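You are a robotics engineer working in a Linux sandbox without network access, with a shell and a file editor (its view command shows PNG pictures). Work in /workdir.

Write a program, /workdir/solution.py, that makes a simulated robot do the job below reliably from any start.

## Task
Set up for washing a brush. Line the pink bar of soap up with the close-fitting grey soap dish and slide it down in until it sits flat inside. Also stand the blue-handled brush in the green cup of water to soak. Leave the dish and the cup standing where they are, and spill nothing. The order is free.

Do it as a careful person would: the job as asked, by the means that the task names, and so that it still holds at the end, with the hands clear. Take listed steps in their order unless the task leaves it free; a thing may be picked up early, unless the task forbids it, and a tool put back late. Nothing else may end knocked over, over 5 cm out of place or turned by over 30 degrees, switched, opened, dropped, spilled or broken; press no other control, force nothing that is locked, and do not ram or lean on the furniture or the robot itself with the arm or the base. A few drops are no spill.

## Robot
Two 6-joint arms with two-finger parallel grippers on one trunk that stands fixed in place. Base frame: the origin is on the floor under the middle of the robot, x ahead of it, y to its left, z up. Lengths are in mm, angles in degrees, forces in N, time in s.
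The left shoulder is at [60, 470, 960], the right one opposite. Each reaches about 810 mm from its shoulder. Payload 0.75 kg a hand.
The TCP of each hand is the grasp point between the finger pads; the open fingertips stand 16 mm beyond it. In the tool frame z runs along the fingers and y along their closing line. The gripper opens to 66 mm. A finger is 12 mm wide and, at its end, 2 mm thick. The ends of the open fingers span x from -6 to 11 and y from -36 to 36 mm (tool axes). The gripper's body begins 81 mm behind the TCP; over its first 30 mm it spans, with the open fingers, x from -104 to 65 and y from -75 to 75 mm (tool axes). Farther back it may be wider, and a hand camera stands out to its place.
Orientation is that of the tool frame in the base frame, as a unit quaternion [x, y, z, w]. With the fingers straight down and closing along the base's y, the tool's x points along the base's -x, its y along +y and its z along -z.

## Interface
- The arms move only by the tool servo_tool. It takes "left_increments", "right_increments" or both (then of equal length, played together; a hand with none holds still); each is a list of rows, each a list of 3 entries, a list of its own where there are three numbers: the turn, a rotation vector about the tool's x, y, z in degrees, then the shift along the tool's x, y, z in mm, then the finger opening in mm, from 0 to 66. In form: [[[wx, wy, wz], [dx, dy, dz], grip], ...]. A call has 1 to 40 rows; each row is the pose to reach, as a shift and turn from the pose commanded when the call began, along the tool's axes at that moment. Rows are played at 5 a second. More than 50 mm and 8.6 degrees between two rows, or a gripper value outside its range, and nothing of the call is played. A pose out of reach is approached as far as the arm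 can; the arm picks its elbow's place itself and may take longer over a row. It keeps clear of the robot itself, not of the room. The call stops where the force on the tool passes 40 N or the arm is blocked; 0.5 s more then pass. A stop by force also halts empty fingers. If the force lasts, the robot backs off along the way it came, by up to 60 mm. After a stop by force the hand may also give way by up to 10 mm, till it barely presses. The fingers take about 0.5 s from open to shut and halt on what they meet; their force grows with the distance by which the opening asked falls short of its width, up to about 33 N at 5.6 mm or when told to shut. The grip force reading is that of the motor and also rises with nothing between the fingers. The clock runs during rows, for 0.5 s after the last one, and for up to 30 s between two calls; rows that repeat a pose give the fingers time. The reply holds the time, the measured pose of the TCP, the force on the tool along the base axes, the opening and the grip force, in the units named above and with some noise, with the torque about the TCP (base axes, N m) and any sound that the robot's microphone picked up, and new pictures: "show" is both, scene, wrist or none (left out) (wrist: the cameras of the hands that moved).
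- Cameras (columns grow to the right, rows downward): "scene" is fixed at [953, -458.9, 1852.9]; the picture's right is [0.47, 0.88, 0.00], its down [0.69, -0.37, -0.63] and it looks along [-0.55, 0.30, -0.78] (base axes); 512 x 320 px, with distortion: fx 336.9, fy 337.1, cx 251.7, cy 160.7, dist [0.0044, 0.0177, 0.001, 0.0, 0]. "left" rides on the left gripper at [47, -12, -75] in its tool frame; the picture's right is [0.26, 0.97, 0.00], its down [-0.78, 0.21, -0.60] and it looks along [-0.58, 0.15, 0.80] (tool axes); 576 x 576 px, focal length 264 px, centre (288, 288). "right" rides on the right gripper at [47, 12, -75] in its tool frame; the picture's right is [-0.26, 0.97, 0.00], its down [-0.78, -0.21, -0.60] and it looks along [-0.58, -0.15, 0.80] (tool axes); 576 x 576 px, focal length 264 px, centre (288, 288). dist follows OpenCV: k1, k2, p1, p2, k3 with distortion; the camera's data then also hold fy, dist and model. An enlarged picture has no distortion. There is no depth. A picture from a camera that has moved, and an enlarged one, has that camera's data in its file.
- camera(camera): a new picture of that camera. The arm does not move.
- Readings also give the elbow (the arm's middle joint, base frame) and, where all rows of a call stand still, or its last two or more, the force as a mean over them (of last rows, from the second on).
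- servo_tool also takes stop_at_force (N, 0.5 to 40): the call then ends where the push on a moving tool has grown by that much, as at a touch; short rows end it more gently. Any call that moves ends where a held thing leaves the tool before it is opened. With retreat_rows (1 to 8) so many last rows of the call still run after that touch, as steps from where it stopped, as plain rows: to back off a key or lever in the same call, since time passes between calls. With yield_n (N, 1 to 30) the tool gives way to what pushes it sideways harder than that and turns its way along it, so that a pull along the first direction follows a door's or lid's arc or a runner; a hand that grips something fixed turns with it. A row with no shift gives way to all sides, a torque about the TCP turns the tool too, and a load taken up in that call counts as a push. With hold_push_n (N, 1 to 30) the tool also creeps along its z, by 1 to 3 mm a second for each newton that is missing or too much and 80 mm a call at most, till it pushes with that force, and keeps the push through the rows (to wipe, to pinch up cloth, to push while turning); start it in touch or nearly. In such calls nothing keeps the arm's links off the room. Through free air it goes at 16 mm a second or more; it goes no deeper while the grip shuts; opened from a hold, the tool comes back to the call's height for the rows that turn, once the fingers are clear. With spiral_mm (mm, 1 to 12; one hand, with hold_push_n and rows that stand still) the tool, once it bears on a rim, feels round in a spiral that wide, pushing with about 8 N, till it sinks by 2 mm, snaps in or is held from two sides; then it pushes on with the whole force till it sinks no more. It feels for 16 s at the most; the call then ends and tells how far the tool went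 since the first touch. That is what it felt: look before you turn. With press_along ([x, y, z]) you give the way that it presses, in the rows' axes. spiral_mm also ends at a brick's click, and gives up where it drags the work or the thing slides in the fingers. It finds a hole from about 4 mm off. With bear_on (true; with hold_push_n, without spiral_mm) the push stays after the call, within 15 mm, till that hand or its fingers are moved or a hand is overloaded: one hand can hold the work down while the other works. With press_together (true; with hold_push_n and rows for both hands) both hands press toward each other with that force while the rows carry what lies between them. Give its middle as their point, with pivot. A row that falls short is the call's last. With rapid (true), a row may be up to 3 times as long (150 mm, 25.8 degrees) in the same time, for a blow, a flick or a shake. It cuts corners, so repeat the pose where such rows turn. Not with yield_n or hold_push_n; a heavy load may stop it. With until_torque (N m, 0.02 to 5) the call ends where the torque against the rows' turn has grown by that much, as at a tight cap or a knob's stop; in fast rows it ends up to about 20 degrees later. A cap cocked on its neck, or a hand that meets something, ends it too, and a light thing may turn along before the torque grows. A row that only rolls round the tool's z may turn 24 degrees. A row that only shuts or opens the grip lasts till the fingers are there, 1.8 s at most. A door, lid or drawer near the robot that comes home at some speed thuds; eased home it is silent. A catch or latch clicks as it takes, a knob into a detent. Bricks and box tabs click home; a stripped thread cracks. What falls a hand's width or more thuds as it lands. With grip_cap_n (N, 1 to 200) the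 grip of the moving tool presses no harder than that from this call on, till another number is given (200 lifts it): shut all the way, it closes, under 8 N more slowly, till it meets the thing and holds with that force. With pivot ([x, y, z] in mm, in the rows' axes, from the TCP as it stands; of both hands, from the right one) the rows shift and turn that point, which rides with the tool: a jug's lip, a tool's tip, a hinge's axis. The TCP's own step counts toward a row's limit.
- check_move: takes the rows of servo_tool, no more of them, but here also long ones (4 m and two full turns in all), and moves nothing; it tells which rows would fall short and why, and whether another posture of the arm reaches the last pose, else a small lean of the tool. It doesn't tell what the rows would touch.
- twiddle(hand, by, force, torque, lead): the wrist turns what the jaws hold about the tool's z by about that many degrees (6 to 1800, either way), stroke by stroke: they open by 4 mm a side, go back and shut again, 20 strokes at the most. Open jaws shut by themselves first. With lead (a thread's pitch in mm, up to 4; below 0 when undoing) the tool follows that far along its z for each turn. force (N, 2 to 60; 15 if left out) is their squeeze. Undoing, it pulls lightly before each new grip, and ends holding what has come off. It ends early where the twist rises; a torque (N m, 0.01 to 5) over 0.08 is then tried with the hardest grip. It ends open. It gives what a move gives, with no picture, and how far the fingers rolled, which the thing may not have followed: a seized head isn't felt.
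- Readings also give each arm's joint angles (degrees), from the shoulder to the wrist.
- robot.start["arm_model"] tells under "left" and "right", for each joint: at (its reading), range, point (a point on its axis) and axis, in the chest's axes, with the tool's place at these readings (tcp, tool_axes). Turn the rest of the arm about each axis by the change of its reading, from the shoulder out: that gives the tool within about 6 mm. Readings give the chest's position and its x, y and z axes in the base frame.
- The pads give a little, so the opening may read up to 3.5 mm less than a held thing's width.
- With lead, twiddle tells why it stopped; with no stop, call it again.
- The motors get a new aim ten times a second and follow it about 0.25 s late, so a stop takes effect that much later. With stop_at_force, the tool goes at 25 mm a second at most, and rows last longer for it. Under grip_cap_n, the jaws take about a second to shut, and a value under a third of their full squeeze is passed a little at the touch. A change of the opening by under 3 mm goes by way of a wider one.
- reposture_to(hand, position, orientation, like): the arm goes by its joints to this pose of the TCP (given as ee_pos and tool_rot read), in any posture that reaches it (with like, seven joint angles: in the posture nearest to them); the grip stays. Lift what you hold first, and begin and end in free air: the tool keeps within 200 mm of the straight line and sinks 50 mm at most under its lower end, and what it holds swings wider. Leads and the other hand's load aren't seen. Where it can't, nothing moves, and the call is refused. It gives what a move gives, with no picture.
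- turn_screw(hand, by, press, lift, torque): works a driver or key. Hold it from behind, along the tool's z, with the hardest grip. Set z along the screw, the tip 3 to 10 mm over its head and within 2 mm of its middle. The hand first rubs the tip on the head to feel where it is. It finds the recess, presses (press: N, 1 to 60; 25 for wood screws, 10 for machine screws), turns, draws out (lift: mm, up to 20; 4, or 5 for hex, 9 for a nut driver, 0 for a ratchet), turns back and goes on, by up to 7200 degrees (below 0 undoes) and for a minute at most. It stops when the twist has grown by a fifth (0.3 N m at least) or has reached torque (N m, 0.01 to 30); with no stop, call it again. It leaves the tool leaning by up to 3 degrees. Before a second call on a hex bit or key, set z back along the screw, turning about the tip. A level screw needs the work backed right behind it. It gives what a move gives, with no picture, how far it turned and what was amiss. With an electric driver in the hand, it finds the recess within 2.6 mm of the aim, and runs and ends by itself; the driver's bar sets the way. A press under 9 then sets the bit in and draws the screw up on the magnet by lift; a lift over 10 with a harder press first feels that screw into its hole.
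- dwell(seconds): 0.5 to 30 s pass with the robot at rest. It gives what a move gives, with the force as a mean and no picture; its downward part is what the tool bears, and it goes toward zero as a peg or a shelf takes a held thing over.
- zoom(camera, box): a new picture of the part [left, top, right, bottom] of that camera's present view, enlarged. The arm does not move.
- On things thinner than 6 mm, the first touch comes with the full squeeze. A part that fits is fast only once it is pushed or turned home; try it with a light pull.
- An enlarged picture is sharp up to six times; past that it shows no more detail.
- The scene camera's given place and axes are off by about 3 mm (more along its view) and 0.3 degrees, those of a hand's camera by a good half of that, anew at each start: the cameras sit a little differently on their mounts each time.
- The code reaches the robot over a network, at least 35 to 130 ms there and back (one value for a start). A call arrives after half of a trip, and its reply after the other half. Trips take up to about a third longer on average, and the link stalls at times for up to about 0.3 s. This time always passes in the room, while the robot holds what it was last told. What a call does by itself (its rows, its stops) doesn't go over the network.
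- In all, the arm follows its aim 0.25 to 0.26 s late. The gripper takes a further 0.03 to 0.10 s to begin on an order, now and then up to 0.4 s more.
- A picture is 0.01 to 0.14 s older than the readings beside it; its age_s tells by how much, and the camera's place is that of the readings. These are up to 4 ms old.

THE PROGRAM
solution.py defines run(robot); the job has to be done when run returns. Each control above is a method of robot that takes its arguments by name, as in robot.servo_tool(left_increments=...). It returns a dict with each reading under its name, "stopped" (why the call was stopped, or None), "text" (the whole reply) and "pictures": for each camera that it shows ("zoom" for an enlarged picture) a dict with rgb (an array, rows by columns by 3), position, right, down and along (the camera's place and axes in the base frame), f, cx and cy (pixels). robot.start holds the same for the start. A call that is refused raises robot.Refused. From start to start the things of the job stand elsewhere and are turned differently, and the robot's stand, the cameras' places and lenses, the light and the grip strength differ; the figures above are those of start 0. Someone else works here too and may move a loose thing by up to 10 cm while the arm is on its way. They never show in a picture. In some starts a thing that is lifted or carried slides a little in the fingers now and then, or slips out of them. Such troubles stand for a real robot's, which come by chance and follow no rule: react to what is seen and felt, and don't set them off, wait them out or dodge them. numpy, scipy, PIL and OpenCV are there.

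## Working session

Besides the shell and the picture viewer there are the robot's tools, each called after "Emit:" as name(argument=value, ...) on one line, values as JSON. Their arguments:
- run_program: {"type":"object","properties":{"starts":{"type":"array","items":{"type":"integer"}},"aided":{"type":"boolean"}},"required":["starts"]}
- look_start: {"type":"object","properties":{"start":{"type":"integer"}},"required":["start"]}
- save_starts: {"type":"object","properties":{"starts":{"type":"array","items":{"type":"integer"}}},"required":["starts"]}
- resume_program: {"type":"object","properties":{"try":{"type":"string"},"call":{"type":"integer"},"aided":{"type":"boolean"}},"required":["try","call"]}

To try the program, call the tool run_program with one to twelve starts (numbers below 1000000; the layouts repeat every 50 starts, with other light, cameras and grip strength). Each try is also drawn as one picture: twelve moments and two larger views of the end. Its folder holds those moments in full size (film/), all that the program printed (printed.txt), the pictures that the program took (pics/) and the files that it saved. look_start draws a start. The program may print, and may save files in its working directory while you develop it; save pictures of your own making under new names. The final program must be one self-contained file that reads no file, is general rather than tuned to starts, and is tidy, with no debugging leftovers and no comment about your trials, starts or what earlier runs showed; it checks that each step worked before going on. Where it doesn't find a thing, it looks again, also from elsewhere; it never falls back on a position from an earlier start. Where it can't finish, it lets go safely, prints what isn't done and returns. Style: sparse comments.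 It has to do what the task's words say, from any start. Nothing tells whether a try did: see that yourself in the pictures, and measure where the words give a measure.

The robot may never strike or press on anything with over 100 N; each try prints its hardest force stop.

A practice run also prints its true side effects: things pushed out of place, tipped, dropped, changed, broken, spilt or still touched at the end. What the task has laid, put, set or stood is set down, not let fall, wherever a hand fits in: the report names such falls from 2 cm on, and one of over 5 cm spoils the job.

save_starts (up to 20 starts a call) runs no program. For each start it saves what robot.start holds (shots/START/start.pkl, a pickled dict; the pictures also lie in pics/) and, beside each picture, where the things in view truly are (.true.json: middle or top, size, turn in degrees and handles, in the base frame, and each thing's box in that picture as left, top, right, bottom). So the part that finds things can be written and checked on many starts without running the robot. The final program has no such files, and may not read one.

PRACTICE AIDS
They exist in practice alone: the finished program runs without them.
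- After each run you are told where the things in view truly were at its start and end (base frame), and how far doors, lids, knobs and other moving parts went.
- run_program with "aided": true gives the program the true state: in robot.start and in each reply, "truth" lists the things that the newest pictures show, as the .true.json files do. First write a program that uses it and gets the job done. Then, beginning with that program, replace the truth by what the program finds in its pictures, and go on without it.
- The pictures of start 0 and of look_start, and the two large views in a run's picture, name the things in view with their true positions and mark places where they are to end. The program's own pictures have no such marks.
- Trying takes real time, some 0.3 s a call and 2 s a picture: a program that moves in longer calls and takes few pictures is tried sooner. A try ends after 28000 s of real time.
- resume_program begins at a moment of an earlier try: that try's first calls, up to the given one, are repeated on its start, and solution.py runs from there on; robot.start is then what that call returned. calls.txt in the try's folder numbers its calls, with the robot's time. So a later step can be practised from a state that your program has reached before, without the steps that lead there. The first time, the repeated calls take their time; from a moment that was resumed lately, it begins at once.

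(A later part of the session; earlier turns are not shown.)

View /workdir/m1.png

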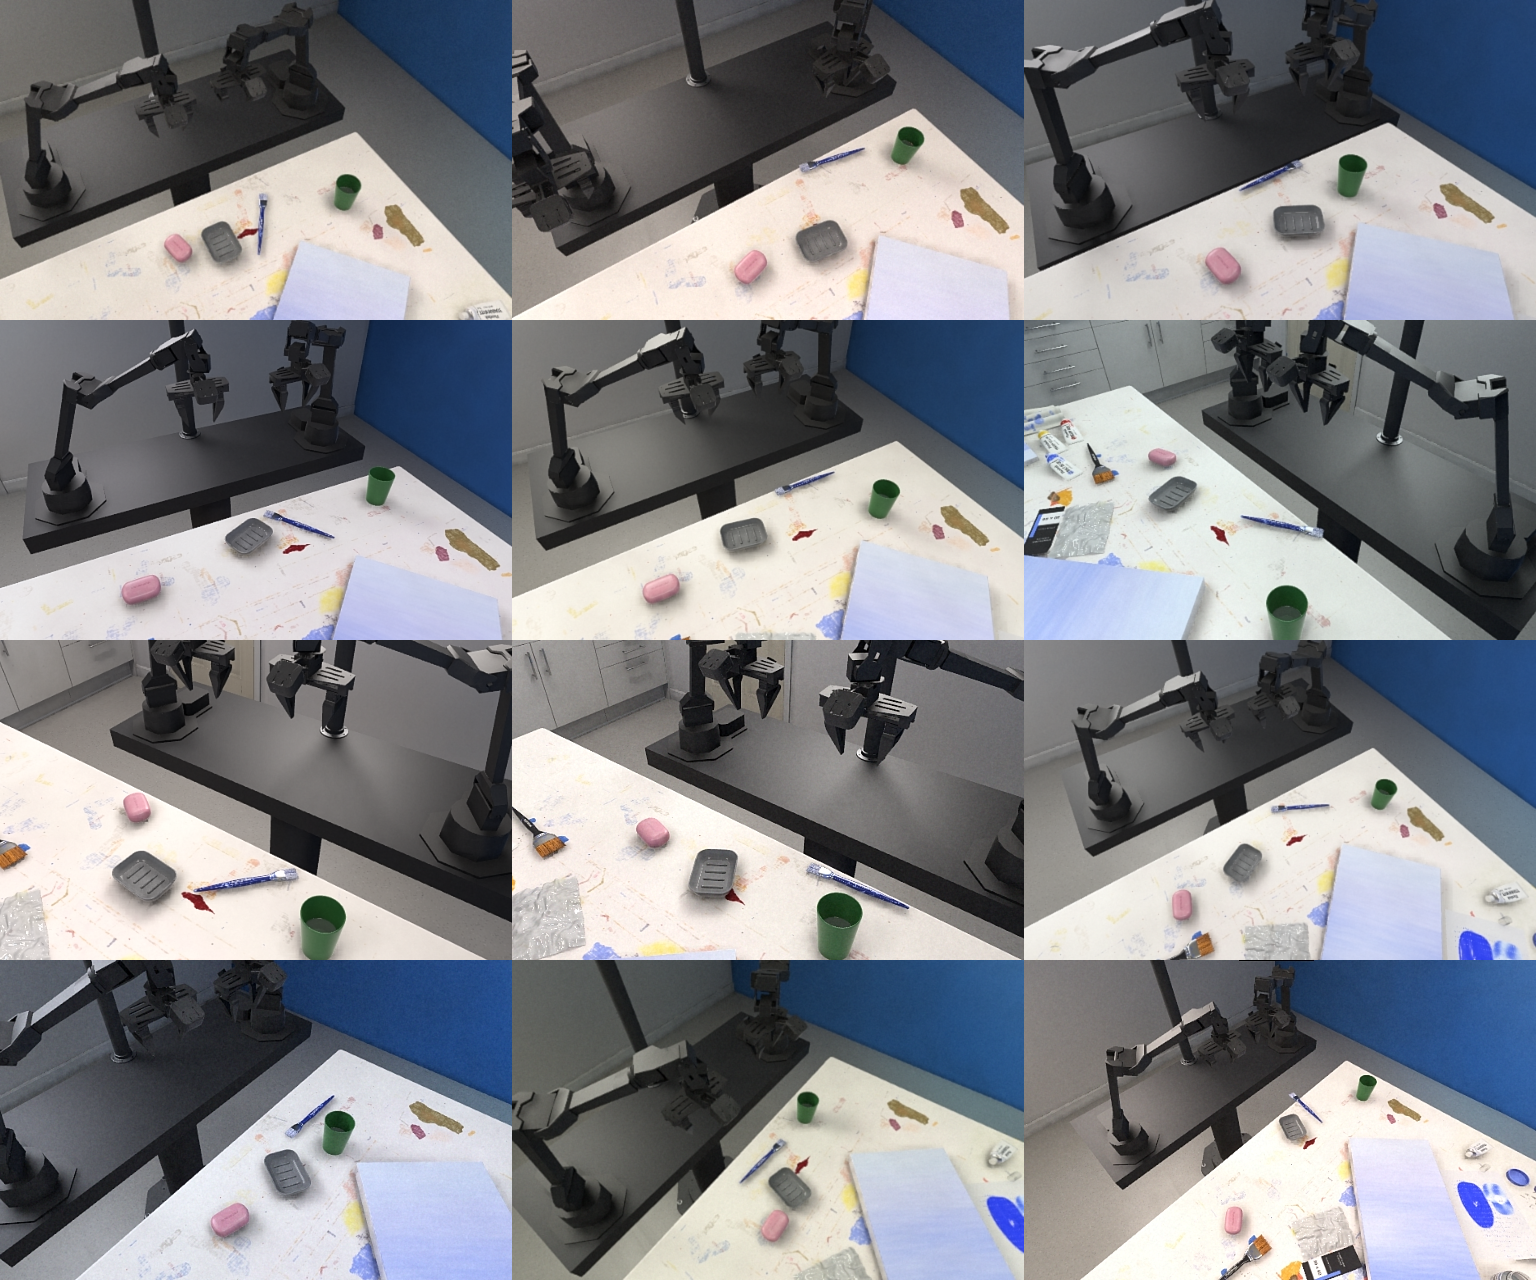

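View /workdir/m2.png

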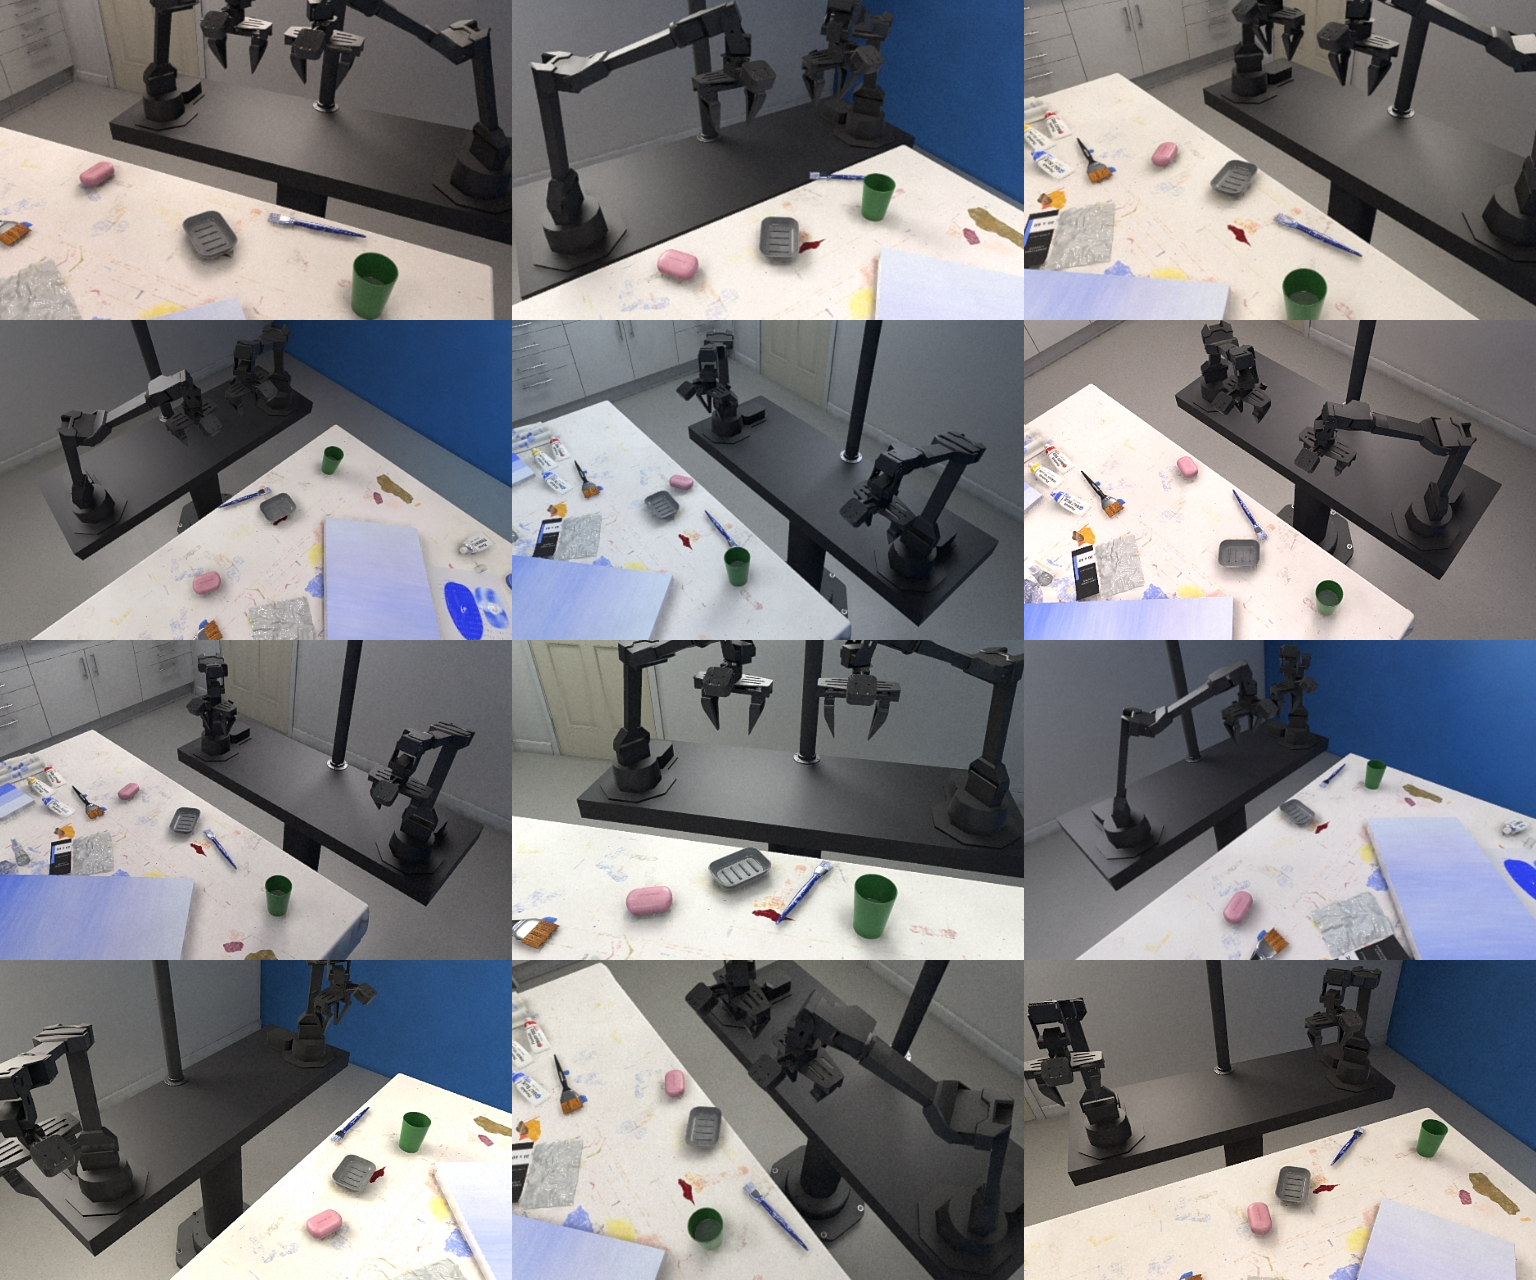

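```bash
cd /workdir && python3 -c "
import cv2,numpy as np
ims=[cv2.imread(f'shots/{i}/pics/000_scene.png') for i in range(38,50)]
cv2.imwrite(f'm3.png',np.vstack([np.hstack(ims[r*3:r*3+3]) for r in range(4)]))
"; cat shots/49/pics/*.true.json
```

```text
{"time_s": 0.0, "things": [{"name": "brush soap", "centre": [573.0, -303.0, 875.0], "size": [87.0, 57.0, 30.0], "yaw": -92.0, "tilt": 0, "foot_top_z": [860.0, 890.0]}, {"name": "soap dish", "top": [555.0, -132.0, 870.0], "size": [91.0, 56.0], "yaw": 36.0}, {"name": "blue flat brush", "centre": [496.0, 130.0, 866.0], "size": [188.0, 26.0, 12.0], "yaw": 144.0, "tilt": 1, "foot_top_z": [858.0, 874.0], "box": [217, 254, 310, 313]}, {"name": "mixing cup", "centre": [433.0, 293.0, 910.0], "size": [74.0, 72.0, 100.0], "yaw": 174.0, "tilt": 0, "foot_top_z": [860.0, 960.0], "box": [344, 271, 373, 343]}, {"name": "blue flat brush bristles", "centre": [411.0, 191.0, 864.0], "moves": "turns", "axis": [-0.58, -0.81, 0.0], "pivot": [419.0, 186.0, 864.0], "now": 0.4, "shut_open": [0.0, 55.0], "box": [302, 245, 324, 267]}]}{"time_s": 0.0, "things": [{"name": "brush soap", "centre": [573.0, -303.0, 875.0], "size": [87.0, 57.0, 30.0], "yaw": -92.0, "tilt": 0, "foot_top_z": [860.0, 890.0]}, {"name": "soap dish", "top": [555.0, -132.0, 870.0], "size": [91.0, 56.0], "yaw": 36.0}, {"name": "blue flat brush", "centre": [496.0, 130.0, 866.0], "size": [188.0, 26.0, 12.0], "yaw": 144.0, "tilt": 1, "foot_top_z": [858.0, 874.0]}, {"name": "mixing cup", "centre": [433.0, 293.0, 910.0], "size": [74.0, 72.0, 100.0], "yaw": 174.0, "tilt": 0, "foot_top_z": [860.0, 960.0]}, {"name": "blue flat brush bristles", "centre": [411.0, 191.0, 864.0], "moves": "turns", "axis": [-0.58, -0.81, 0.0], "pivot": [419.0, 186.0, 864.0], "now": 0.4, "shut_open": [0.0, 55.0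]}]}{"time_s": 0.0, "things": [{"name": "brush soap", "centre": [573.0, -303.0, 875.0], "size": [87.0, 57.0, 30.0], "yaw": -92.0, "tilt": 0, "foot_top_z": [860.0, 890.0], "box": [90, 217, 127, 246]}, {"name": "soap dish", "top": [555.0, -132.0, 870.0], "size": [91.0, 56.0], "yaw": 36.0}, {"name": "blue flat brush", "centre": [496.0, 130.0, 866.0], "size": [188.0, 26.0, 12.0], "yaw": 144.0, "tilt": 1, "foot_top_z": [858.0, 874.0], "box": [254, 255, 333, 293]}, {"name": "mixing cup", "centre": [433.0, 293.0, 910.0], "size": [74.0, 72.0, 100.0], "yaw": 174.0, "tilt": 0, "foot_top_z": [860.0, 960.0], "box": [363, 236, 405, 294]}, {"name": "blue flat brush bristles", "centre": [411.0, 191.0, 864.0], "moves": "turns", "axis": [-0.58, -0.81, 0.0], "pivot": [419.0, 186.0, 864.0], "now": 0.4, "shut_open": [0.0, 55.0], "box": [327, 251, 343, 264]}]}
```

View /workdir/m3.png

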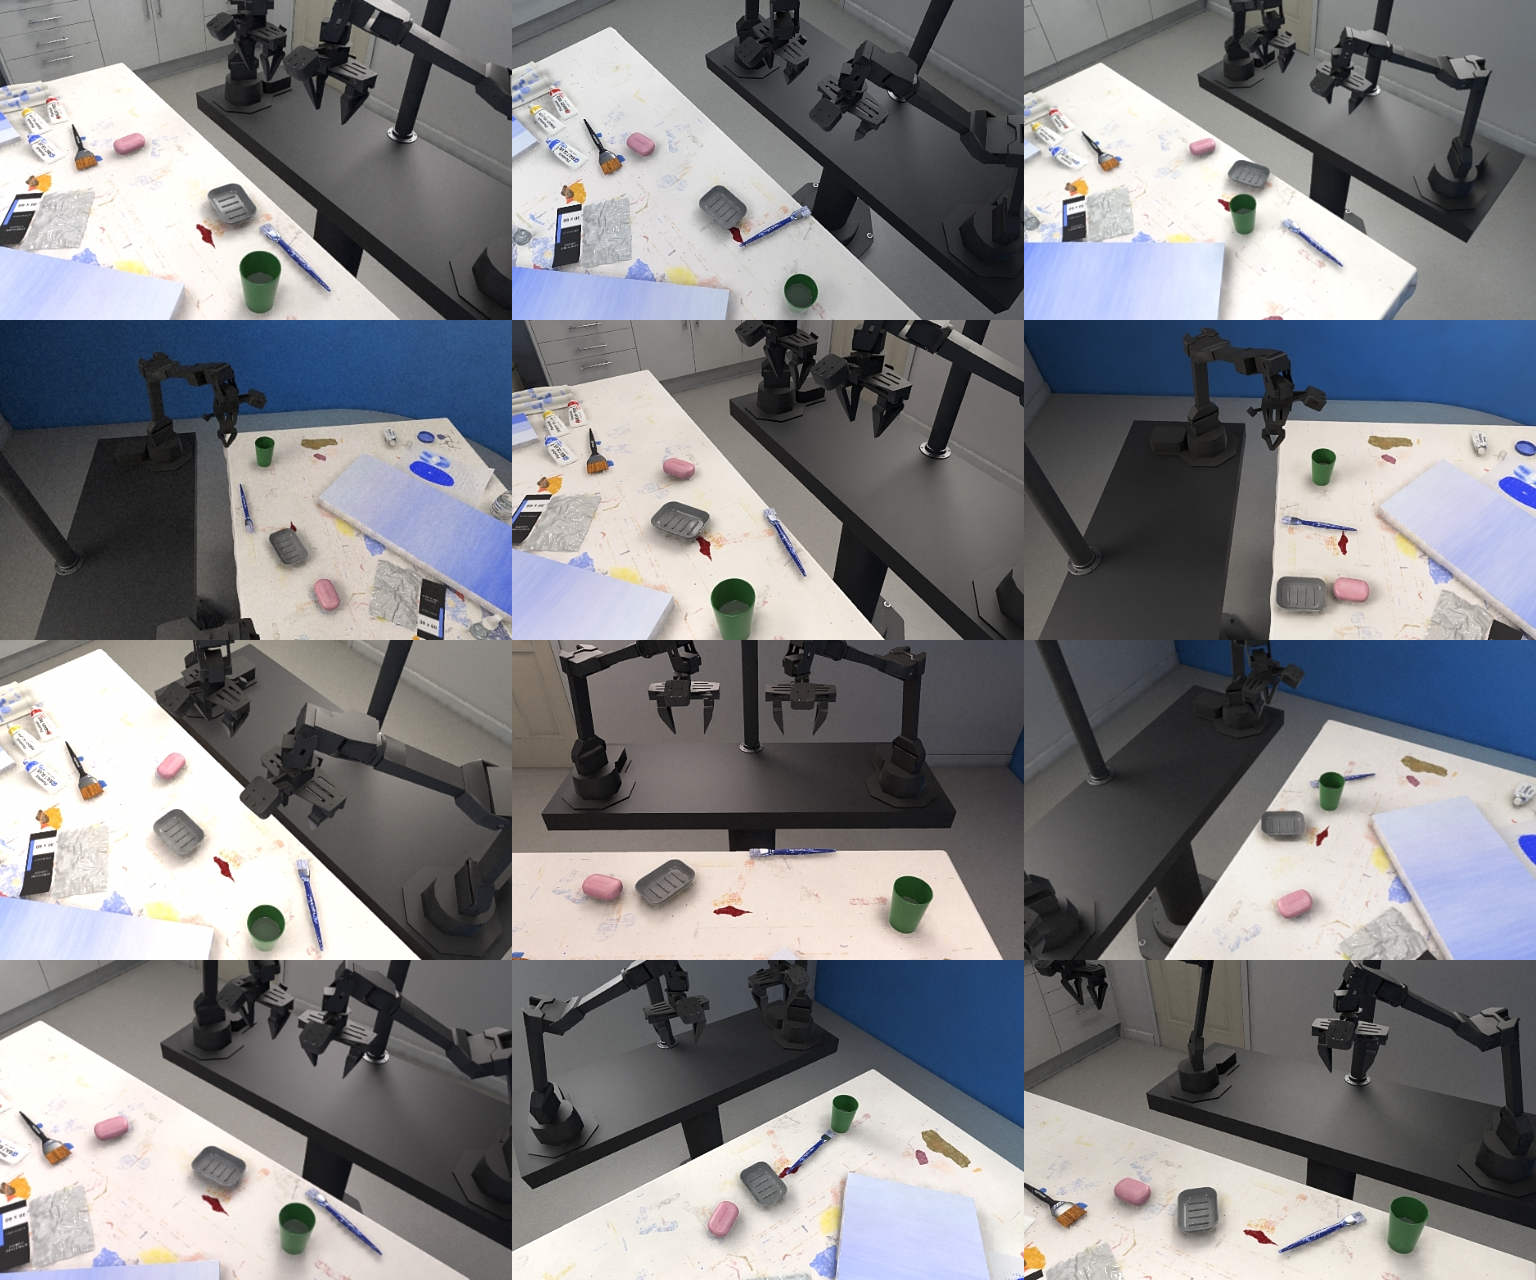

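```bash
cd /workdir && cat > lay.py <<'E'
import json,numpy as np
def layout(i):
    t=json.load(open(f'/workdir/shots/{i}/pics/000_scene.true.json'))['things']
    d={}
    for x in t:
        n=x['name']
        if n=='brush soap': d['soap']=(np.array(x['centre']),x['yaw'])
        if n=='soap dish' and 'top' in x: d['dish']=(np.array(x['top']),x['yaw'])
        if n=='blue flat brush': d['brush']=(np.array(x['centre']),x['yaw'])
        if n=='mixing cup': d['cup']=(np.array(x['centre']),x['yaw'])
    return d
E
cat > reach.py <<'E'
from lay import *
SH={'R':np.array([60,-470,960.]),'L':np.array([60,470,960.])}
def mint(p,yaw,h,lim=592):
    u=np.array([np.cos(np.radians(yaw)),np.sin(np.radians(yaw)),0])
    best=(1e9,None)
    for t in sorted(range(-70,71),key=abs):
        z=np.sin(np.radians(t))*u-np.cos(np.radians(t))*np.array([0,0,1.])
        d=np.linalg.norm(p-200*z-SH[h])
        if d<=lim: return t
        best=min(best,(d,t))
    return f'x{best[0]:.0f}@{best[1]}'
for i in range(50):
    d=layout(i)
    s=np.r_[d['soap'][0][:2],885]; di=np.r_[d['dish'][0][:2],895]
    b,by=d['brush']; u=np.array([np.cos(np.radians(by)),np.sin(np.radians(by)),0])
    g=b-u*35; g[2]=875
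    print(i,'soap R',mint(s,d['soap'][1],'R'),' dish R',mint(di,d['dish'][1],'R'),'L',mint(di,d['dish'][1],'L'), 'dist %.0f %.0f'%tuple(np.hypot(*(di-SH[h])[:2]) for h in 'RL'),' brush L',mint(g,by,'L'),'R',mint(g,by,'R'),'cup %.0f'%np.hypot(*(d['cup'][0]-SH['L'])[:2]))
E
python3 reach.py
```

```text
0 soap R 0  dish R 0 L x697@-70 dist 464 735  brush L x676@31 R -51 cup 536
1 soap R 0  dish R x592@-45 L 65 dist 585 769  brush L 0 R -9 cup 445
2 soap R 0  dish R -9 L x740@9 dist 606 727  brush L -27 R -41 cup 547
3 soap R 0  dish R -30 L 43 dist 656 662  brush L 0 R 37 cup 444
4 soap R 0  dish R -41 L -50 dist 673 689  brush L -6 R x749@-70 cup 540
5 soap R 0  dish R -5 L x609@70 dist 590 639  brush L 0 R x644@-70 cup 582
6 soap R 0  dish R -29 L x619@-70 dist 668 679  brush L 0 R x654@-70 cup 486
7 soap R 0  dish R -10 L -24 dist 583 654  brush L 0 R x714@-70 cup 520
8 soap R 0  dish R -39 L x600@70 dist 694 656  brush L 0 R x722@-66 cup 475
9 soap R 0  dish R 0 L x677@-70 dist 490 718  brush L -28 R -33 cup 563
10 soap R 0  dish R 0 L -57 dist 477 749  brush L 0 R -20 cup 524
11 soap R 0  dish R x735@-35 L 45 dist 726 724  brush L -26 R 9 cup 625
12 soap R 0  dish R 8 L x596@70 dist 595 697  brush L -17 R x686@-54 cup 503
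13 soap R 0  dish R 34 L -58 dist 668 672  brush L 0 R -61 cup 392
14 soap R 0  dish R 0 L -28 dist 562 615  brush L 0 R 0 cup 457
15 soap R 0  dish R -18 L 22 dist 601 649  brush L 0 R -70 cup 425
16 soap R 0  dish R 0 L 70 dist 568 695  brush L 0 R x602@-70 cup 549
17 soap R 0  dish R 0 L x763@-70 dist 545 791  brush L 0 R 36 cup 507
18 soap R 0  dish R 37 L x618@-70 dist 659 727  brush L 0 R x714@37 cup 474
19 soap R 0  dish R -11 L x654@-56 dist 611 656  brush L 0 R x619@-70 cup 477
20 soap R 0  dish R 0 L x617@70 dist 557 801  brush L 0 R -52 cup 540
21 soap R 0  dish R x606@-70 L -39 dist 638 703  brush L 0 R x639@-70 cup 630
22 soap R 0  dish R 12 L 53 dist 600 710  brush L -25 R 0 cup 443
23 soap R 0  dish R x633@70 L 17 dist 662 631  brush L 0 R x700@-70 cup 560
24 soap R 0  dish R 15 L x690@-62 dist 628 698  brush L 0 R x597@-70 cup 531
25 soap R 0  dish R 0 L -17 dist 486 628  brush L 0 R -66 cup 453
26 soap R 0  dish R 0 L x653@-65 dist 552 666  brush L 0 R x662@-70 cup 560
27 soap R 0  dish R -35 L 31 dist 678 629  brush L -24 R 0 cup 477
28 soap R 0  dish R 0 L x683@70 dist 539 822  brush L -20 R 0 cup 528
29 soap R 0  dish R x736@-62 L 11 dist 743 611  brush L -12 R 0 cup 448
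30 soap R 0  dish R 0 L x775@-9 dist 537 764  brush L 17 R -41 cup 517
31 soap R 0  dish R 0 L 18 dist 526 637  brush L -2 R x641@-65 cup 506
32 soap R 0  dish R 2 L 23 dist 579 637  brush L 0 R x700@-70 cup 530
33 soap R 2  dish R 50 L -53 dist 660 707  brush L 0 R x622@-70 cup 625
34 soap R 0  dish R 0 L x640@70 dist 518 678  brush L 0 R x643@-70 cup 593
35 soap R 15  dish R x632@64 L 26 dist 644 664  brush L 0 R x689@70 cup 483
36 soap R 0  dish R -56 L 28 dist 668 655  brush L 0 R x641@-70 cup 484
37 soap R 0  dish R 36 L 40 dist 630 694  brush L 0 R 28 cup 473
38 soap R 0  dish R 0 L 8 dist 574 596  brush L 0 R x603@-70 cup 505
39 soap R 0  dish R 25 L -51 dist 626 705  brush L -8 R x637@-70 cup 537
40 soap R 0  dish R 26 L -18 dist 618 633  brush L 0 R x777@-70 cup 663
41 soap R 0  dish R 8 L -25 dist 589 658  brush L 0 R -47 cup 407
42 soap R 0  dish R x658@-38 L 50 dist 650 738  brush L 0 R -38 cup 574
43 soap R -7  dish R 0 L 51 dist 493 652  brush L 0 R x660@-70 cup 419
44 soap R 0  dish R 0 L -27 dist 543 655  brush L 0 R x636@-70 cup 430
45 soap R 0  dish R 0 L x594@70 dist 509 774  brush L 0 R -42 cup 538
46 soap R -5  dish R -21 L 0 dist 639 565  brush L 0 R x779@-70 cup 538
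47 soap R 0  dish R 0 L -39 dist 564 690  brush L 0 R x643@-70 cup 549
48 soap R x630@40  dish R 36 L x645@70 dist 672 764  brush L -37 R x669@70 cup 544
49 soap R 0  dish R 7 L x787@36 dist 599 779  brush L -3 R x750@-22 cup 413
```

```bash
mkdir -p /workdir/dev && cd /workdir && cat > dev/base0.py <<'E'
import numpy as np, pickle, cv2
from scipy.spatial.transform import Rotation as Rot, Slerp

def unit(v):
    v=np.asarray(v,float); return v/np.linalg.norm(v)
def frame(z,y):
    z=unit(z); y=np.asarray(y,float); y=unit(y-z*(y@z)); return np.column_stack([np.cross(y,z),y,z])
def project(pic,P):
    d=np.asarray(P,float)-pic['position']
    z=d@pic['along']; x=d@pic['right']/z; y=d@pic['down']/z
    if 'dist' in pic:
        k1,k2,p1,p2,k3=pic['dist']; r=x*x+y*y; s=1+r*(k1+r*(k2+r*k3))
        x,y=x*s+2*p1*x*y+p2*(r+2*x*x),y*s+p1*(r+2*y*y)+2*p2*x*y
    return np.stack([pic['f']*x+pic['cx'],pic.get('fy',pic['f'])*y+pic['cy']],-1)
LOG=[]
class Dev:
    def __init__(s,robot):
        s.r=robot; s.last=robot.start; s.grip={'left':66,'right':66}; LOG.append(('start',robot.start))
    def call(s,name,tag='',**k):
        r=getattr(s.r,name)(**k); LOG.append((tag or name,r))
        if 'left_ee_pos' in r: s.last=r
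        return r
    def pose(s,h):
        return np.array(s.last[h+'_ee_pos']),Rot.from_quat(s.last[h+'_tool_rot']).as_matrix()
    def step(s,h,p,R,grip=None,mm=35,deg=7,hold=1,tag='',**k):
        p0,R0=s.pose(h)
        if grip is not None: s.grip[h]=grip
        d=R0.T@(np.asarray(p)-p0); w=Rot.from_matrix(R0.T@R).as_rotvec(degrees=True)
        n=int(max(1,np.ceil(np.linalg.norm(d)/mm),np.ceil(np.linalg.norm(w)/deg)))
        rows=[[(w*i/n).tolist(),(d*i/n).tolist(),s.grip[h]] for i in range(1,n+1)]
        rows+=[rows[-1]]*hold
        r=s.call('servo_tool',tag,**{h+'_increments':rows},**k)
        p1,R1=s.pose(h)
        print(tag,h,'t',r['clock'],'to',np.round(p,1),'err',np.round(p1-p,1),np.round(Rot.from_matrix(R1@R.T).as_rotvec(degrees=True),1),'F',r[h+'_wrist_force'],'gap',r[h+'_finger_gap'],r[h+'_finger_force'],'q',r[h+'_joint angles'],r['stopped'])
        return r
    def zoom_at(s,P,half=90,tag='zoom'):
        pic=s.r.start['pictures']['scene']; c=project(pic,P); w=half*pic['f']/np.linalg.norm(pic['position']-P)
        box=[max(0,c[0]-w),max(0,c[1]-w),min(512,c[0]+w),min(320,c[1]+w)]
        return s.call('zoom',tag,camera='scene',box=[int(round(b)) for b in box])
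    def save(s): pickle.dump(LOG,open('log.pkl','wb'))
def truth(r):
    t=r['truth']; t=t['things'] if isinstance(t,dict) else t
    d={}
    for x in t:
        n=x['name']
        if n=='brush soap': d['soap']=(np.array(x['centre']),x['yaw'])
        if n=='soap dish' and 'top' in x: d['dish']=(np.array(x['top']),x['yaw'])
        if n=='blue flat brush': d['brush']=(np.array(x['centre']),x['yaw'])
        if n=='mixing cup': d['cup']=(np.array(x['centre']),x['yaw'])
    return d
def ax(yaw): return np.array([np.cos(np.radians(yaw)),np.sin(np.radians(yaw)),0])
UP=np.array([0,0,1.])
E
cat > dev/e1.py <<'E'
def run(robot):
    d=Dev(robot); print(robot.start['truth']); T=truth(robot.start)
    try:
        for k in T:
            r=d.zoom_at(T[k][0],130 if k=='brush' else 90,'zoom_'+k); print(r['text']); print({a:(b if a!='rgb' else b.shape) for a,b in r['pictures']['zoom'].items()})
        s,sy=T['soap']; u=ax(sy)
        if u[0]<0:u=-u
        R=frame(-UP,np.cross(UP,u))
        for z in (1080,1000,950):
            r=d.step('right',[s[0],s[1],z],R,tag='soap%d'%z,show='wrist')
        print(r['text']); print(r['truth'])
        r=d.call('zoom','wz',camera='right',box=[144,144,432,432]); print({a:(b if a!='rgb' else b.shape) for a,b in r['pictures']['zoom'].items()})
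        d.zoom_at(s+[0,0,60],120,'zoom_hand')
        s,sy=T['dish']; u=ax(sy)
        if u[0]<0:u=-u
        R=frame(-UP,np.cross(UP,u))
        for z in (1000,950,920):
            r=d.step('right',[s[0],s[1],z],R,tag='dish%d'%z,show='wrist')
        r=d.step('right',[400,-400,1100],frame(-UP,[0,1,0]),tag='away',show='none')
        s,sy=T['brush']; u=ax(sy)
        if u[0]<0:u=-u
        R=frame(-UP,np.cross(UP,u))
        for z in (1050,980,920):
            r=d.step('left',[s[0],s[1],z],R,tag='brush%d'%z,show='wrist')
        r=d.step('left',[s[0],s[1],1050],R,tag='up',show='none')
        s,sy=T['cup']
        r=d.step('left',[s[0],s[1],1050],frame(-UP,[0,1,0]),tag='cup',show='both')
    finally:
        d.save()
E
cat dev/base0.py dev/e1.py > solution.py
```

```text
(no output)
```

Emit:
run_program(starts=[10], aided=true)

```text
start 10: the program ran to its end; ended at 26 s after 18 calls; force stops 0; side effects: none; picture: runs/004_start10/film.png
truly, at the start (base frame, mm): brush soap middle [394.0, -358.0, 875.0], turned 84.0 degrees; soap dish top [437.0, -177.0, 870.0], turned 137.0 degrees; blue flat brush middle [364.0, 51.0, 866.0], turned -71.0 degrees; mixing cup middle [522.0, 223.0, 910.0], turned -81.0 degrees; blue flat brush bristles middle [398.0, -49.0, 864.0], turned to 0.4 degrees (shut 0.0, open 55.0); soap dish middle [437.0, -177.0, 872.0], turned 137.0 degrees
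truly, at the end (base frame, mm): brush soap middle [394.0, -358.0, 875.0], turned 84.0 degrees; soap dish top [437.0, -177.0, 870.0], turned 137.0 degrees; blue flat brush middle [364.0, 51.0, 866.0], turned -71.0 degrees; mixing cup middle [522.0, 223.0, 910.0], turned -81.0 degrees; soap dish middle [437.0, -177.0, 872.0], turned 137.0 degrees; wide flat brush bristles middle [633.0, -434.0, 866.0], turned to 0.6 degrees (shut 0.0, open 55.0); wide flat brush middle [620.0, -548.0, 866.0], turned 83.0 degrees; blue flat brush bristles middle [398.0, -49.0, 864.0], turned to 0.4 degrees (shut 0.0, open 55.0); cobalt blue paint tube middle [710.0, -559.0, 871.0], turned -72.0 degrees; clear plastic wrapper middle [748.0, -266.0, 871.0], its own corners [[740.0, -158.0, 860.0], [651.0, -315.0, 863.0], [757.0, -374.0, 860.0], [845.0, -221.0, 860.0]], 87% lying open; cobalt blue tube cap middle [725.0, -621.0, 880.0], turned -72.0 degrees
truly, parts that move: blue flat brush bristles turns from 0 (shut) to 55 (open) degrees: 0.4 at the start, 0.4 to 0.4 on the way, 0.4 at the end; wide flat brush bristles turns from 0 (shut) to 55 (open) degrees: 0.6 at the start, 0.6 to 0.6 on the way, 0.6 at the end
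ixing cup', 'centre': [522.0, 223.0, 910.0], 'size': [74.0, 72.0, 100.0], 'yaw': -81.0, 'tilt': 0, 'foot_top_z': [860.0, 960.0]}, {'name': 'soap dish', 'centre': [437.0, -177.0, 872.0], 'size': [125.0, 90.0, 24.0], 'yaw': 137.0, 'tilt': 0, 'foot_top_z': [860.0, 884.0]}, {'name': 'blue flat brush bristles', 'centre': [398.0, -49.0, 864.0], 'moves': 'turns', 'axis': [0.95, 0.32, 0.0], 'pivot': [394.0, -39.0, 864.0], 'now': 0.4, 'shut_open': [0.0, 55.0]}, {'name': 'clear plastic wrapper', 'centre': [748.0, -266.0, 871.0], 'corners': [[845.0, -221.0, 860.0], [740.0, -158.0, 860.0], [651.0, -315.0, 863.0], [757.0, -374.0, 860.0]], 'top_z': 886.0, 'own_corners': [[740.0, -158.0, 860.0], [651.0, -315.0, 863.0], [757.0, -374.0, 860.0], [845.0, -221.0, 860.0]], 'lies_open': 0.87}]
{'position': array([ 377.5, -402.5, 1026.1]), 'right': array([-0.9352,  0.3541, -0.0018]), 'down': array([0.2838, 0.7522, 0.5947]), 'along': array([ 0.212 ,  0.5555, -0.804 ]), 'f': 527.7, 'cx': 288.0, 'cy': 288.0, 'age_s': 0.112, 'rgb': (576, 576, 3)}
dish1000 right t 10.8 to [ 437. -177. 1000.] err [-1.9 -2.2 -7.3] [-0.5  0.8  0.2] F [-17.4, -13.7, -7.6] gap 66.0 0.0 q [37.7, 24.5, 0.0, 68.6, 0.1, 87.9, 80.5] None
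dish950 right t 11.9 to [ 437. -177.  950.] err [1.8 1.4 4.9] [ 0.3 -0.2  0.2] F [3.7, 2.9, 6.4] gap 66.0 0.1 q [37.8, 25.5, 0.0, 74.2, 0.1, 80.0, 80.6] None
dish920 right t 12.9 to [ 437. -177.  920.] err [-0.3  0.3  0.8] [ 0.2 -0.4 -0.3] F [3.7, 3.0, 6.1] gap 66.0 0.0 q [38.0, 26.5, 0.0, 79.2, -0.1, 73.9, 81.2] None
away right t 15.5 to [ 400 -400 1100] err [  2.7   3.1 -15.5] [-0.5  2.3  0. ] F [0.0, 1.3, -9.5] gap 66.0 0.0 q [12.0, 0.0, 0.0, 85.4, 0.0, 97.0, 12.0] None
brush1050 left t 18.8 to [ 364.   51. 1050.] err [ 1.7  0.9 -3.2] [0.8 0.1 0.5] F [-19.1, 27.2, -15.2] gap 66.0 0.0 q [54.0, 38.8, 0.0, 33.8, -0.5, 108.2, -16.7] None
brush980 left t 20.0 to [364.  51. 980.] err [  0.1  -2.2 -17.2] [ 1.8  0.8 -0.4] F [18.6, -25.4, 4.8] gap 66.0 0.1 q [54.3, 36.5, 0.0, 54.1, -0.5, 91.4, -17.1] None
brush920 left t 21.2 to [364.  51. 920.] err [-1.9 -1.4  1.5] [-0.3  0.  -0.4] F [15.1, -22.8, 2.1] gap 66.0 0.0 q [54.2, 35.2, 0.0, 64.4, 0.1, 80.3, -17.2] None
up left t 22.7 to [ 364.   51. 1050.] err [-2.7  4.1 15.4] [-1.5 -1.2 -0.2] F [-19.3, 26.1, -16.1] gap 66.0 0.1 q [54.0, 35.1, 0.0, 36.7, 0.0, 106.4, -17.2] None
cup left t 25.7 to [ 522.  223. 1050.] err [-1.   0.6 -1.5] [-0.3  0.3  0.1] F [-28.2, 14.9, -12.3] gap 66.0 0.1 q [28.0, 40.3, 0.0, 30.6, 0.5, 109.2, 28.1] None
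```

```bash
cd /workdir && ls runs/004_start10 runs/004_start10/pics && cut -c1-600 runs/004_start10/printed.txt | head -60; cat runs/004_start10/calls.txt | cut -c1-200; python3 -c "
import pickle,cv2,numpy as np
L=pickle.load(open('runs/004_start10/log.pkl','rb'))
ims=[r['pictures']['zoom']['rgb'] for t,r in L if t.startswith('zoom')]
print([i.shape for i in ims])
ims=[cv2.resize(i,(576,576)) for i in ims]+[np.zeros((576,576,3),np.uint8)]
cv2.imwrite('v.png',np.vstack([np.hstack(ims[:3]),np.hstack(ims[3:6])])[...,::-1])
ims=[p['rgb'] for t,r in L[1:] if not t.startswith('zoom') for c,p in r['pictures'].items() if c!='scene']
print(len(ims))
for k in (0,1):
  s=ims[6*k:6*k+6]; s+=[np.zeros((576,576,3),np.uint8)]*(6-len(s))
  cv2.imwrite(f'w{k}.png',np.vstack([np.hstack(s[:3]),np.hstack(s[3:6])])[...,::-1])
"
```

```text
runs/004_start10:
calls.txt
film
film.png
log.pkl
pics
printed.txt
solution.py

runs/004_start10/pics:
000_left.json
000_left.png
000_right.json
000_right.png
000_scene.json
000_scene.png
001_zoom.json
001_zoom.png
002_zoom.json
002_zoom.png
003_zoom.json
003_zoom.png
004_zoom.json
004_zoom.png
005_right.json
005_right.png
006_right.json
006_right.png
007_right.json
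007_right.png
009_zoom.json
009_zoom.png
010_zoom.json
010_zoom.png
011_right.json
011_right.png
012_right.json
012_right.png
014_right.json
014_right.png
016_left.json
016_left.png
018_left.json
018_left.png
019_left.json
019_left.png
021_left.json
021_left.png
021_scene.json
021_scene.png
[{'name': 'brush soap', 'centre': [394.0, -358.0, 875.0], 'size': [87.0, 57.0, 30.0], 'yaw': 84.0, 'tilt': 0, 'foot_top_z': [860.0, 890.0]}, {'name': 'soap dish', 'top': [437.0, -177.0, 870.0], 'size': [91.0, 56.0], 'yaw': 137.0}, {'name': 'blue flat brush', 'centre': [364.0, 51.0, 866.0], 'size': [188.0, 26.0, 12.0], 'yaw': -71.0, 'tilt': 1, 'foot_top_z': [858.0, 874.0]}, {'name': 'mixing cup', 'centre': [522.0, 223.0, 910.0], 'size': [74.0, 72.0, 100.0], 'yaw': -81.0, 'tilt': 0, 'foot_top_z': [860.0, 960.0]}, {'name': 'blue flat brush bristles', 'centre': [398.0, -49.0, 864.0], 'moves': 'tur
4.22 times; it has an f, cx and cy of its own
{'position': array([1115.2, -149.5, 1570.1]), 'right': array([0.1949, 0.9808, 0.    ]), 'down': array([ 0.5592, -0.1111, -0.8216]), 'along': array([-0.8058,  0.1601, -0.5701]), 'f': 1821.9, 'cx': 919.9, 'cy': -207.0, 'age_s': 0.098, 'rgb': (320, 512, 3)}
4.01 times; it has an f, cx and cy of its own
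{'position': array([1115.2, -149.5, 1570.1]), 'right': array([0.1949, 0.9808, 0.    ]), 'down': array([ 0.5592, -0.1111, -0.8216]), 'along': array([-0.8058,  0.1601, -0.5701]), 'f': 1730.6, 'cx': 549.0, 'cy': -205.1, 'age_s': 0.104, 'rgb': (320, 512, 3)}
3.00 times; it has an f, cx and cy of its own
{'position': array([1115.2, -149.5, 1570.1]), 'right': array([0.1949, 0.9808, 0.    ]), 'down': array([ 0.5592, -0.1111, -0.8216]), 'along': array([-0.8058,  0.1601, -0.5701]), 'f': 1293.6, 'cx': 193.6, 'cy': -9.9, 'age_s': 0.097, 'rgb': (320, 512, 3)}
3.96 times; it has an f, cx and cy of its own
{'position': array([1115.2, -149.5, 1570.1]), 'right': array([0.1949, 0.9808, 0.    ]), 'down': array([ 0.5592, -0.1111, -0.8216]), 'along': array([-0.8058,  0.1601, -0.5701]), 'f': 1709.6, 'cx': -209.9, 'cy': -155.1, 'age_s': 0.091, 'rgb': (320, 512, 3)}
soap1080 right t 3.6 to [ 394. -358. 1080.] err [ 0.5 -0.3  1.9] [ 0.7 -0.1 -0.2] F [5.5, 2.9, 8.8] gap 66.0 0.0 q [18.1, -1.4, 0.0, 87.5, 0.6, 93.6, -65.8] None
soap1000 right t 4.9 to [ 394. -358. 1000.] err [-0.4 -0.3  3.2] [ 0.5 -0.4 -0. ] F [2.8, -0.1, 7.2] gap 66.0 0.0 q [18.3, -0.8, 0.0, 101.9, 0.3, 78.4, -65.8] None
soap950 right t 6.1 to [ 394. -358.  950.] err [0.5 0.  0. ] [-0.2 -0.1  0.1] F [3.2, 1.3, 6.9] gap 66.0 0.1 q [18.6, 2.5, 0.0, 108.5, -0.2, 69.0, -65.4] None
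clock: 6.1
left_ee_pos: [300.2, 470.6, 1158.1]
left_tool_rot: [0.0, 1.0, -0.001, -0.003]
left_wrist_force: [-1.0, -0.8, -0.7]
left_torque: [0.05, -0.21, 0.08]
left_finger_gap: 66.0
left_finger_force: 0.1
left_joint angles: [-0.2, -19.3, 0.0, 90.9, 0.1, 108.9, -0.3]
left_elbow: [17.0, 470.0, 1263.2]
right_ee_pos: [394.5, -358.0, 950.0]
right_tool_rot: [-0.67, 0.743, -0.002, -0.001]
right_wrist_force: [3.2, 1.3, 6.9]
right_torque: [0.01, 0.34, -0.01]
right_finger_gap: 66.0
right_finger_force: 0.1
right_joint angles: [18.6, 2.5, 0.0, 108.5, -0.2, 69.0, -65.4]
right_elbow: [129.1, -447.0, 1257.0]
right joints allow a turn about the tool's z of: [240.0, -110.0]
chest position: [0.1, 0.4, 959.9]
chest axes: [[1.0, 0.0, 0.0], [0.0, 1.0, 0.0], [0.0, 0.0, 1.0]]
[{'name': 'brush soap', 'centre': [394.0, -358.0, 875.0], 'size': [87.0, 57.0, 30.0], 'yaw': 84.0, 'tilt': 0, 'foot_top_z': [860.0, 890.0]}, {'name': 'soap dish', 'top': [437.0, -177.0, 870.0], 'size': [91.0, 56.0], 'yaw': 137.0}, {'name': 'blue flat brush', 'centre': [364.0, 51.0, 866.0], 'size': [188.0, 26.0, 12.0], 'yaw': -71.0, 'tilt': 1, 'foot_top_z': [858.0, 874.0]}, {'name': 'mixing cup', 'centre': [522.0, 223.0, 910.0], 'size': [74.0, 72.0, 100.0], 'yaw': -81.0, 'tilt': 0, 'foot_top_z': [860.0, 960.0]}, {'name': 'soap dish', 'centre': [437.0, -177.0, 872.0], 'size': [125.0, 90.0, 24.0]
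{'position': array([ 377.5, -402.5, 1026.1]), 'right': array([-0.9352,  0.3541, -0.0018]), 'down': array([0.2838, 0.7522, 0.5947]), 'along': array([ 0.212 ,  0.5555, -0.804 ]), 'f': 527.7, 'cx': 288.0, 'cy': 288.0, 'age_s': 0.112, 'rgb': (576, 576, 3)}
dish1000 right t 10.8 to [ 437. -177. 1000.] err [-1.9 -2.2 -7.3] [-0.5  0.8  0.2] F [-17.4, -13.7, -7.6] gap 66.0 0.0 q [37.7, 24.5, 0.0, 68.6, 0.1, 87.9, 80.5] None
dish950 right t 11.9 to [ 437. -177.  950.] err [1.8 1.4 4.9] [ 0.3 -0.2  0.2] F [3.7, 2.9, 6.4] gap 66.0 0.1 q [37.8, 25.5, 0.0, 74.2, 0.1, 80.0, 80.6] None
dish920 right t 12.9 to [ 437. -177.  920.] err [-0.3  0.3  0.8] [ 0.2 -0.4 -0.3] F [3.7, 3.0, 6.1] gap 66.0 0.0 q [38.0, 26.5, 0.0, 79.2, -0.1, 73.9, 81.2] None
away right t 15.5 to [ 400 -400 1100] err [  2.7   3.1 -15.5] [-0.5  2.3  0. ] F [0.0, 1.3, -9.5] gap 66.0 0.0 q [12.0, 0.0, 0.0, 85.4, 0.0, 97.0, 12.0] None
brush1050 left t 18.8 to [ 364.   51. 1050.] err [ 1.7  0.9 -3.2] [0.8 0.1 0.5] F [-19.1, 27.2, -15.2] gap 66.0 0.0 q [54.0, 38.8, 0.0, 33.8, -0.5, 108.2, -16.7] None
brush980 left t 20.0 to [364.  51. 980.] err [  0.1  -2.2 -17.2] [ 1.8  0.8 -0.4] F [18.6, -25.4, 4.8] gap 66.0 0.1 q [54.3, 36.5, 0.0, 54.1, -0.5, 91.4, -17.1] None
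brush920 left t 21.2 to [364.  51. 920.] err [-1.9 -1.4  1.5] [-0.3  0.  -0.4] F [15.1, -22.8, 2.1] gap 66.0 0.0 q [54.2, 35.2, 0.0, 64.4, 0.1, 80.3, -17.2] None
up left t 22.7 to [ 364.   51. 1050.] err [-2.7  4.1 15.4] [-1.5 -1.2 -0.2] F [-19.3, 26.1, -16.1] gap 66.0 0.1 q [54.0, 35.1, 0.0, 36.7, 0.0, 106.4, -17.2] None
cup left t 25.7 to [ 522.  223. 1050.] err [-1.   0.6 -1.5] [-0.3  0.3  0.1] F [-28.2, 14.9, -12.3] gap 66.0 0.1 q [28.0, 40.3, 0.0, 30.6, 0.5, 109.2, 28.1] None
1 0.1 s zoom
2 0.1 s zoom
3 0.2 s zoom
4 0.2 s zoom
5 3.6 s servo_tool
6 4.9 s servo_tool
7 6.1 s servo_tool
8 6.2 s zoom
9 6.2 s zoom
10 10.8 s servo_tool
11 11.9 s servo_tool
12 12.9 s servo_tool
13 15.5 s servo_tool
14 18.8 s servo_tool
15 20.0 s servo_tool
16 21.2 s servo_tool
17 22.7 s servo_tool
18 25.7 s servo_tool
[(320, 512, 3), (320, 512, 3), (320, 512, 3), (320, 512, 3), (320, 512, 3)]
11
```

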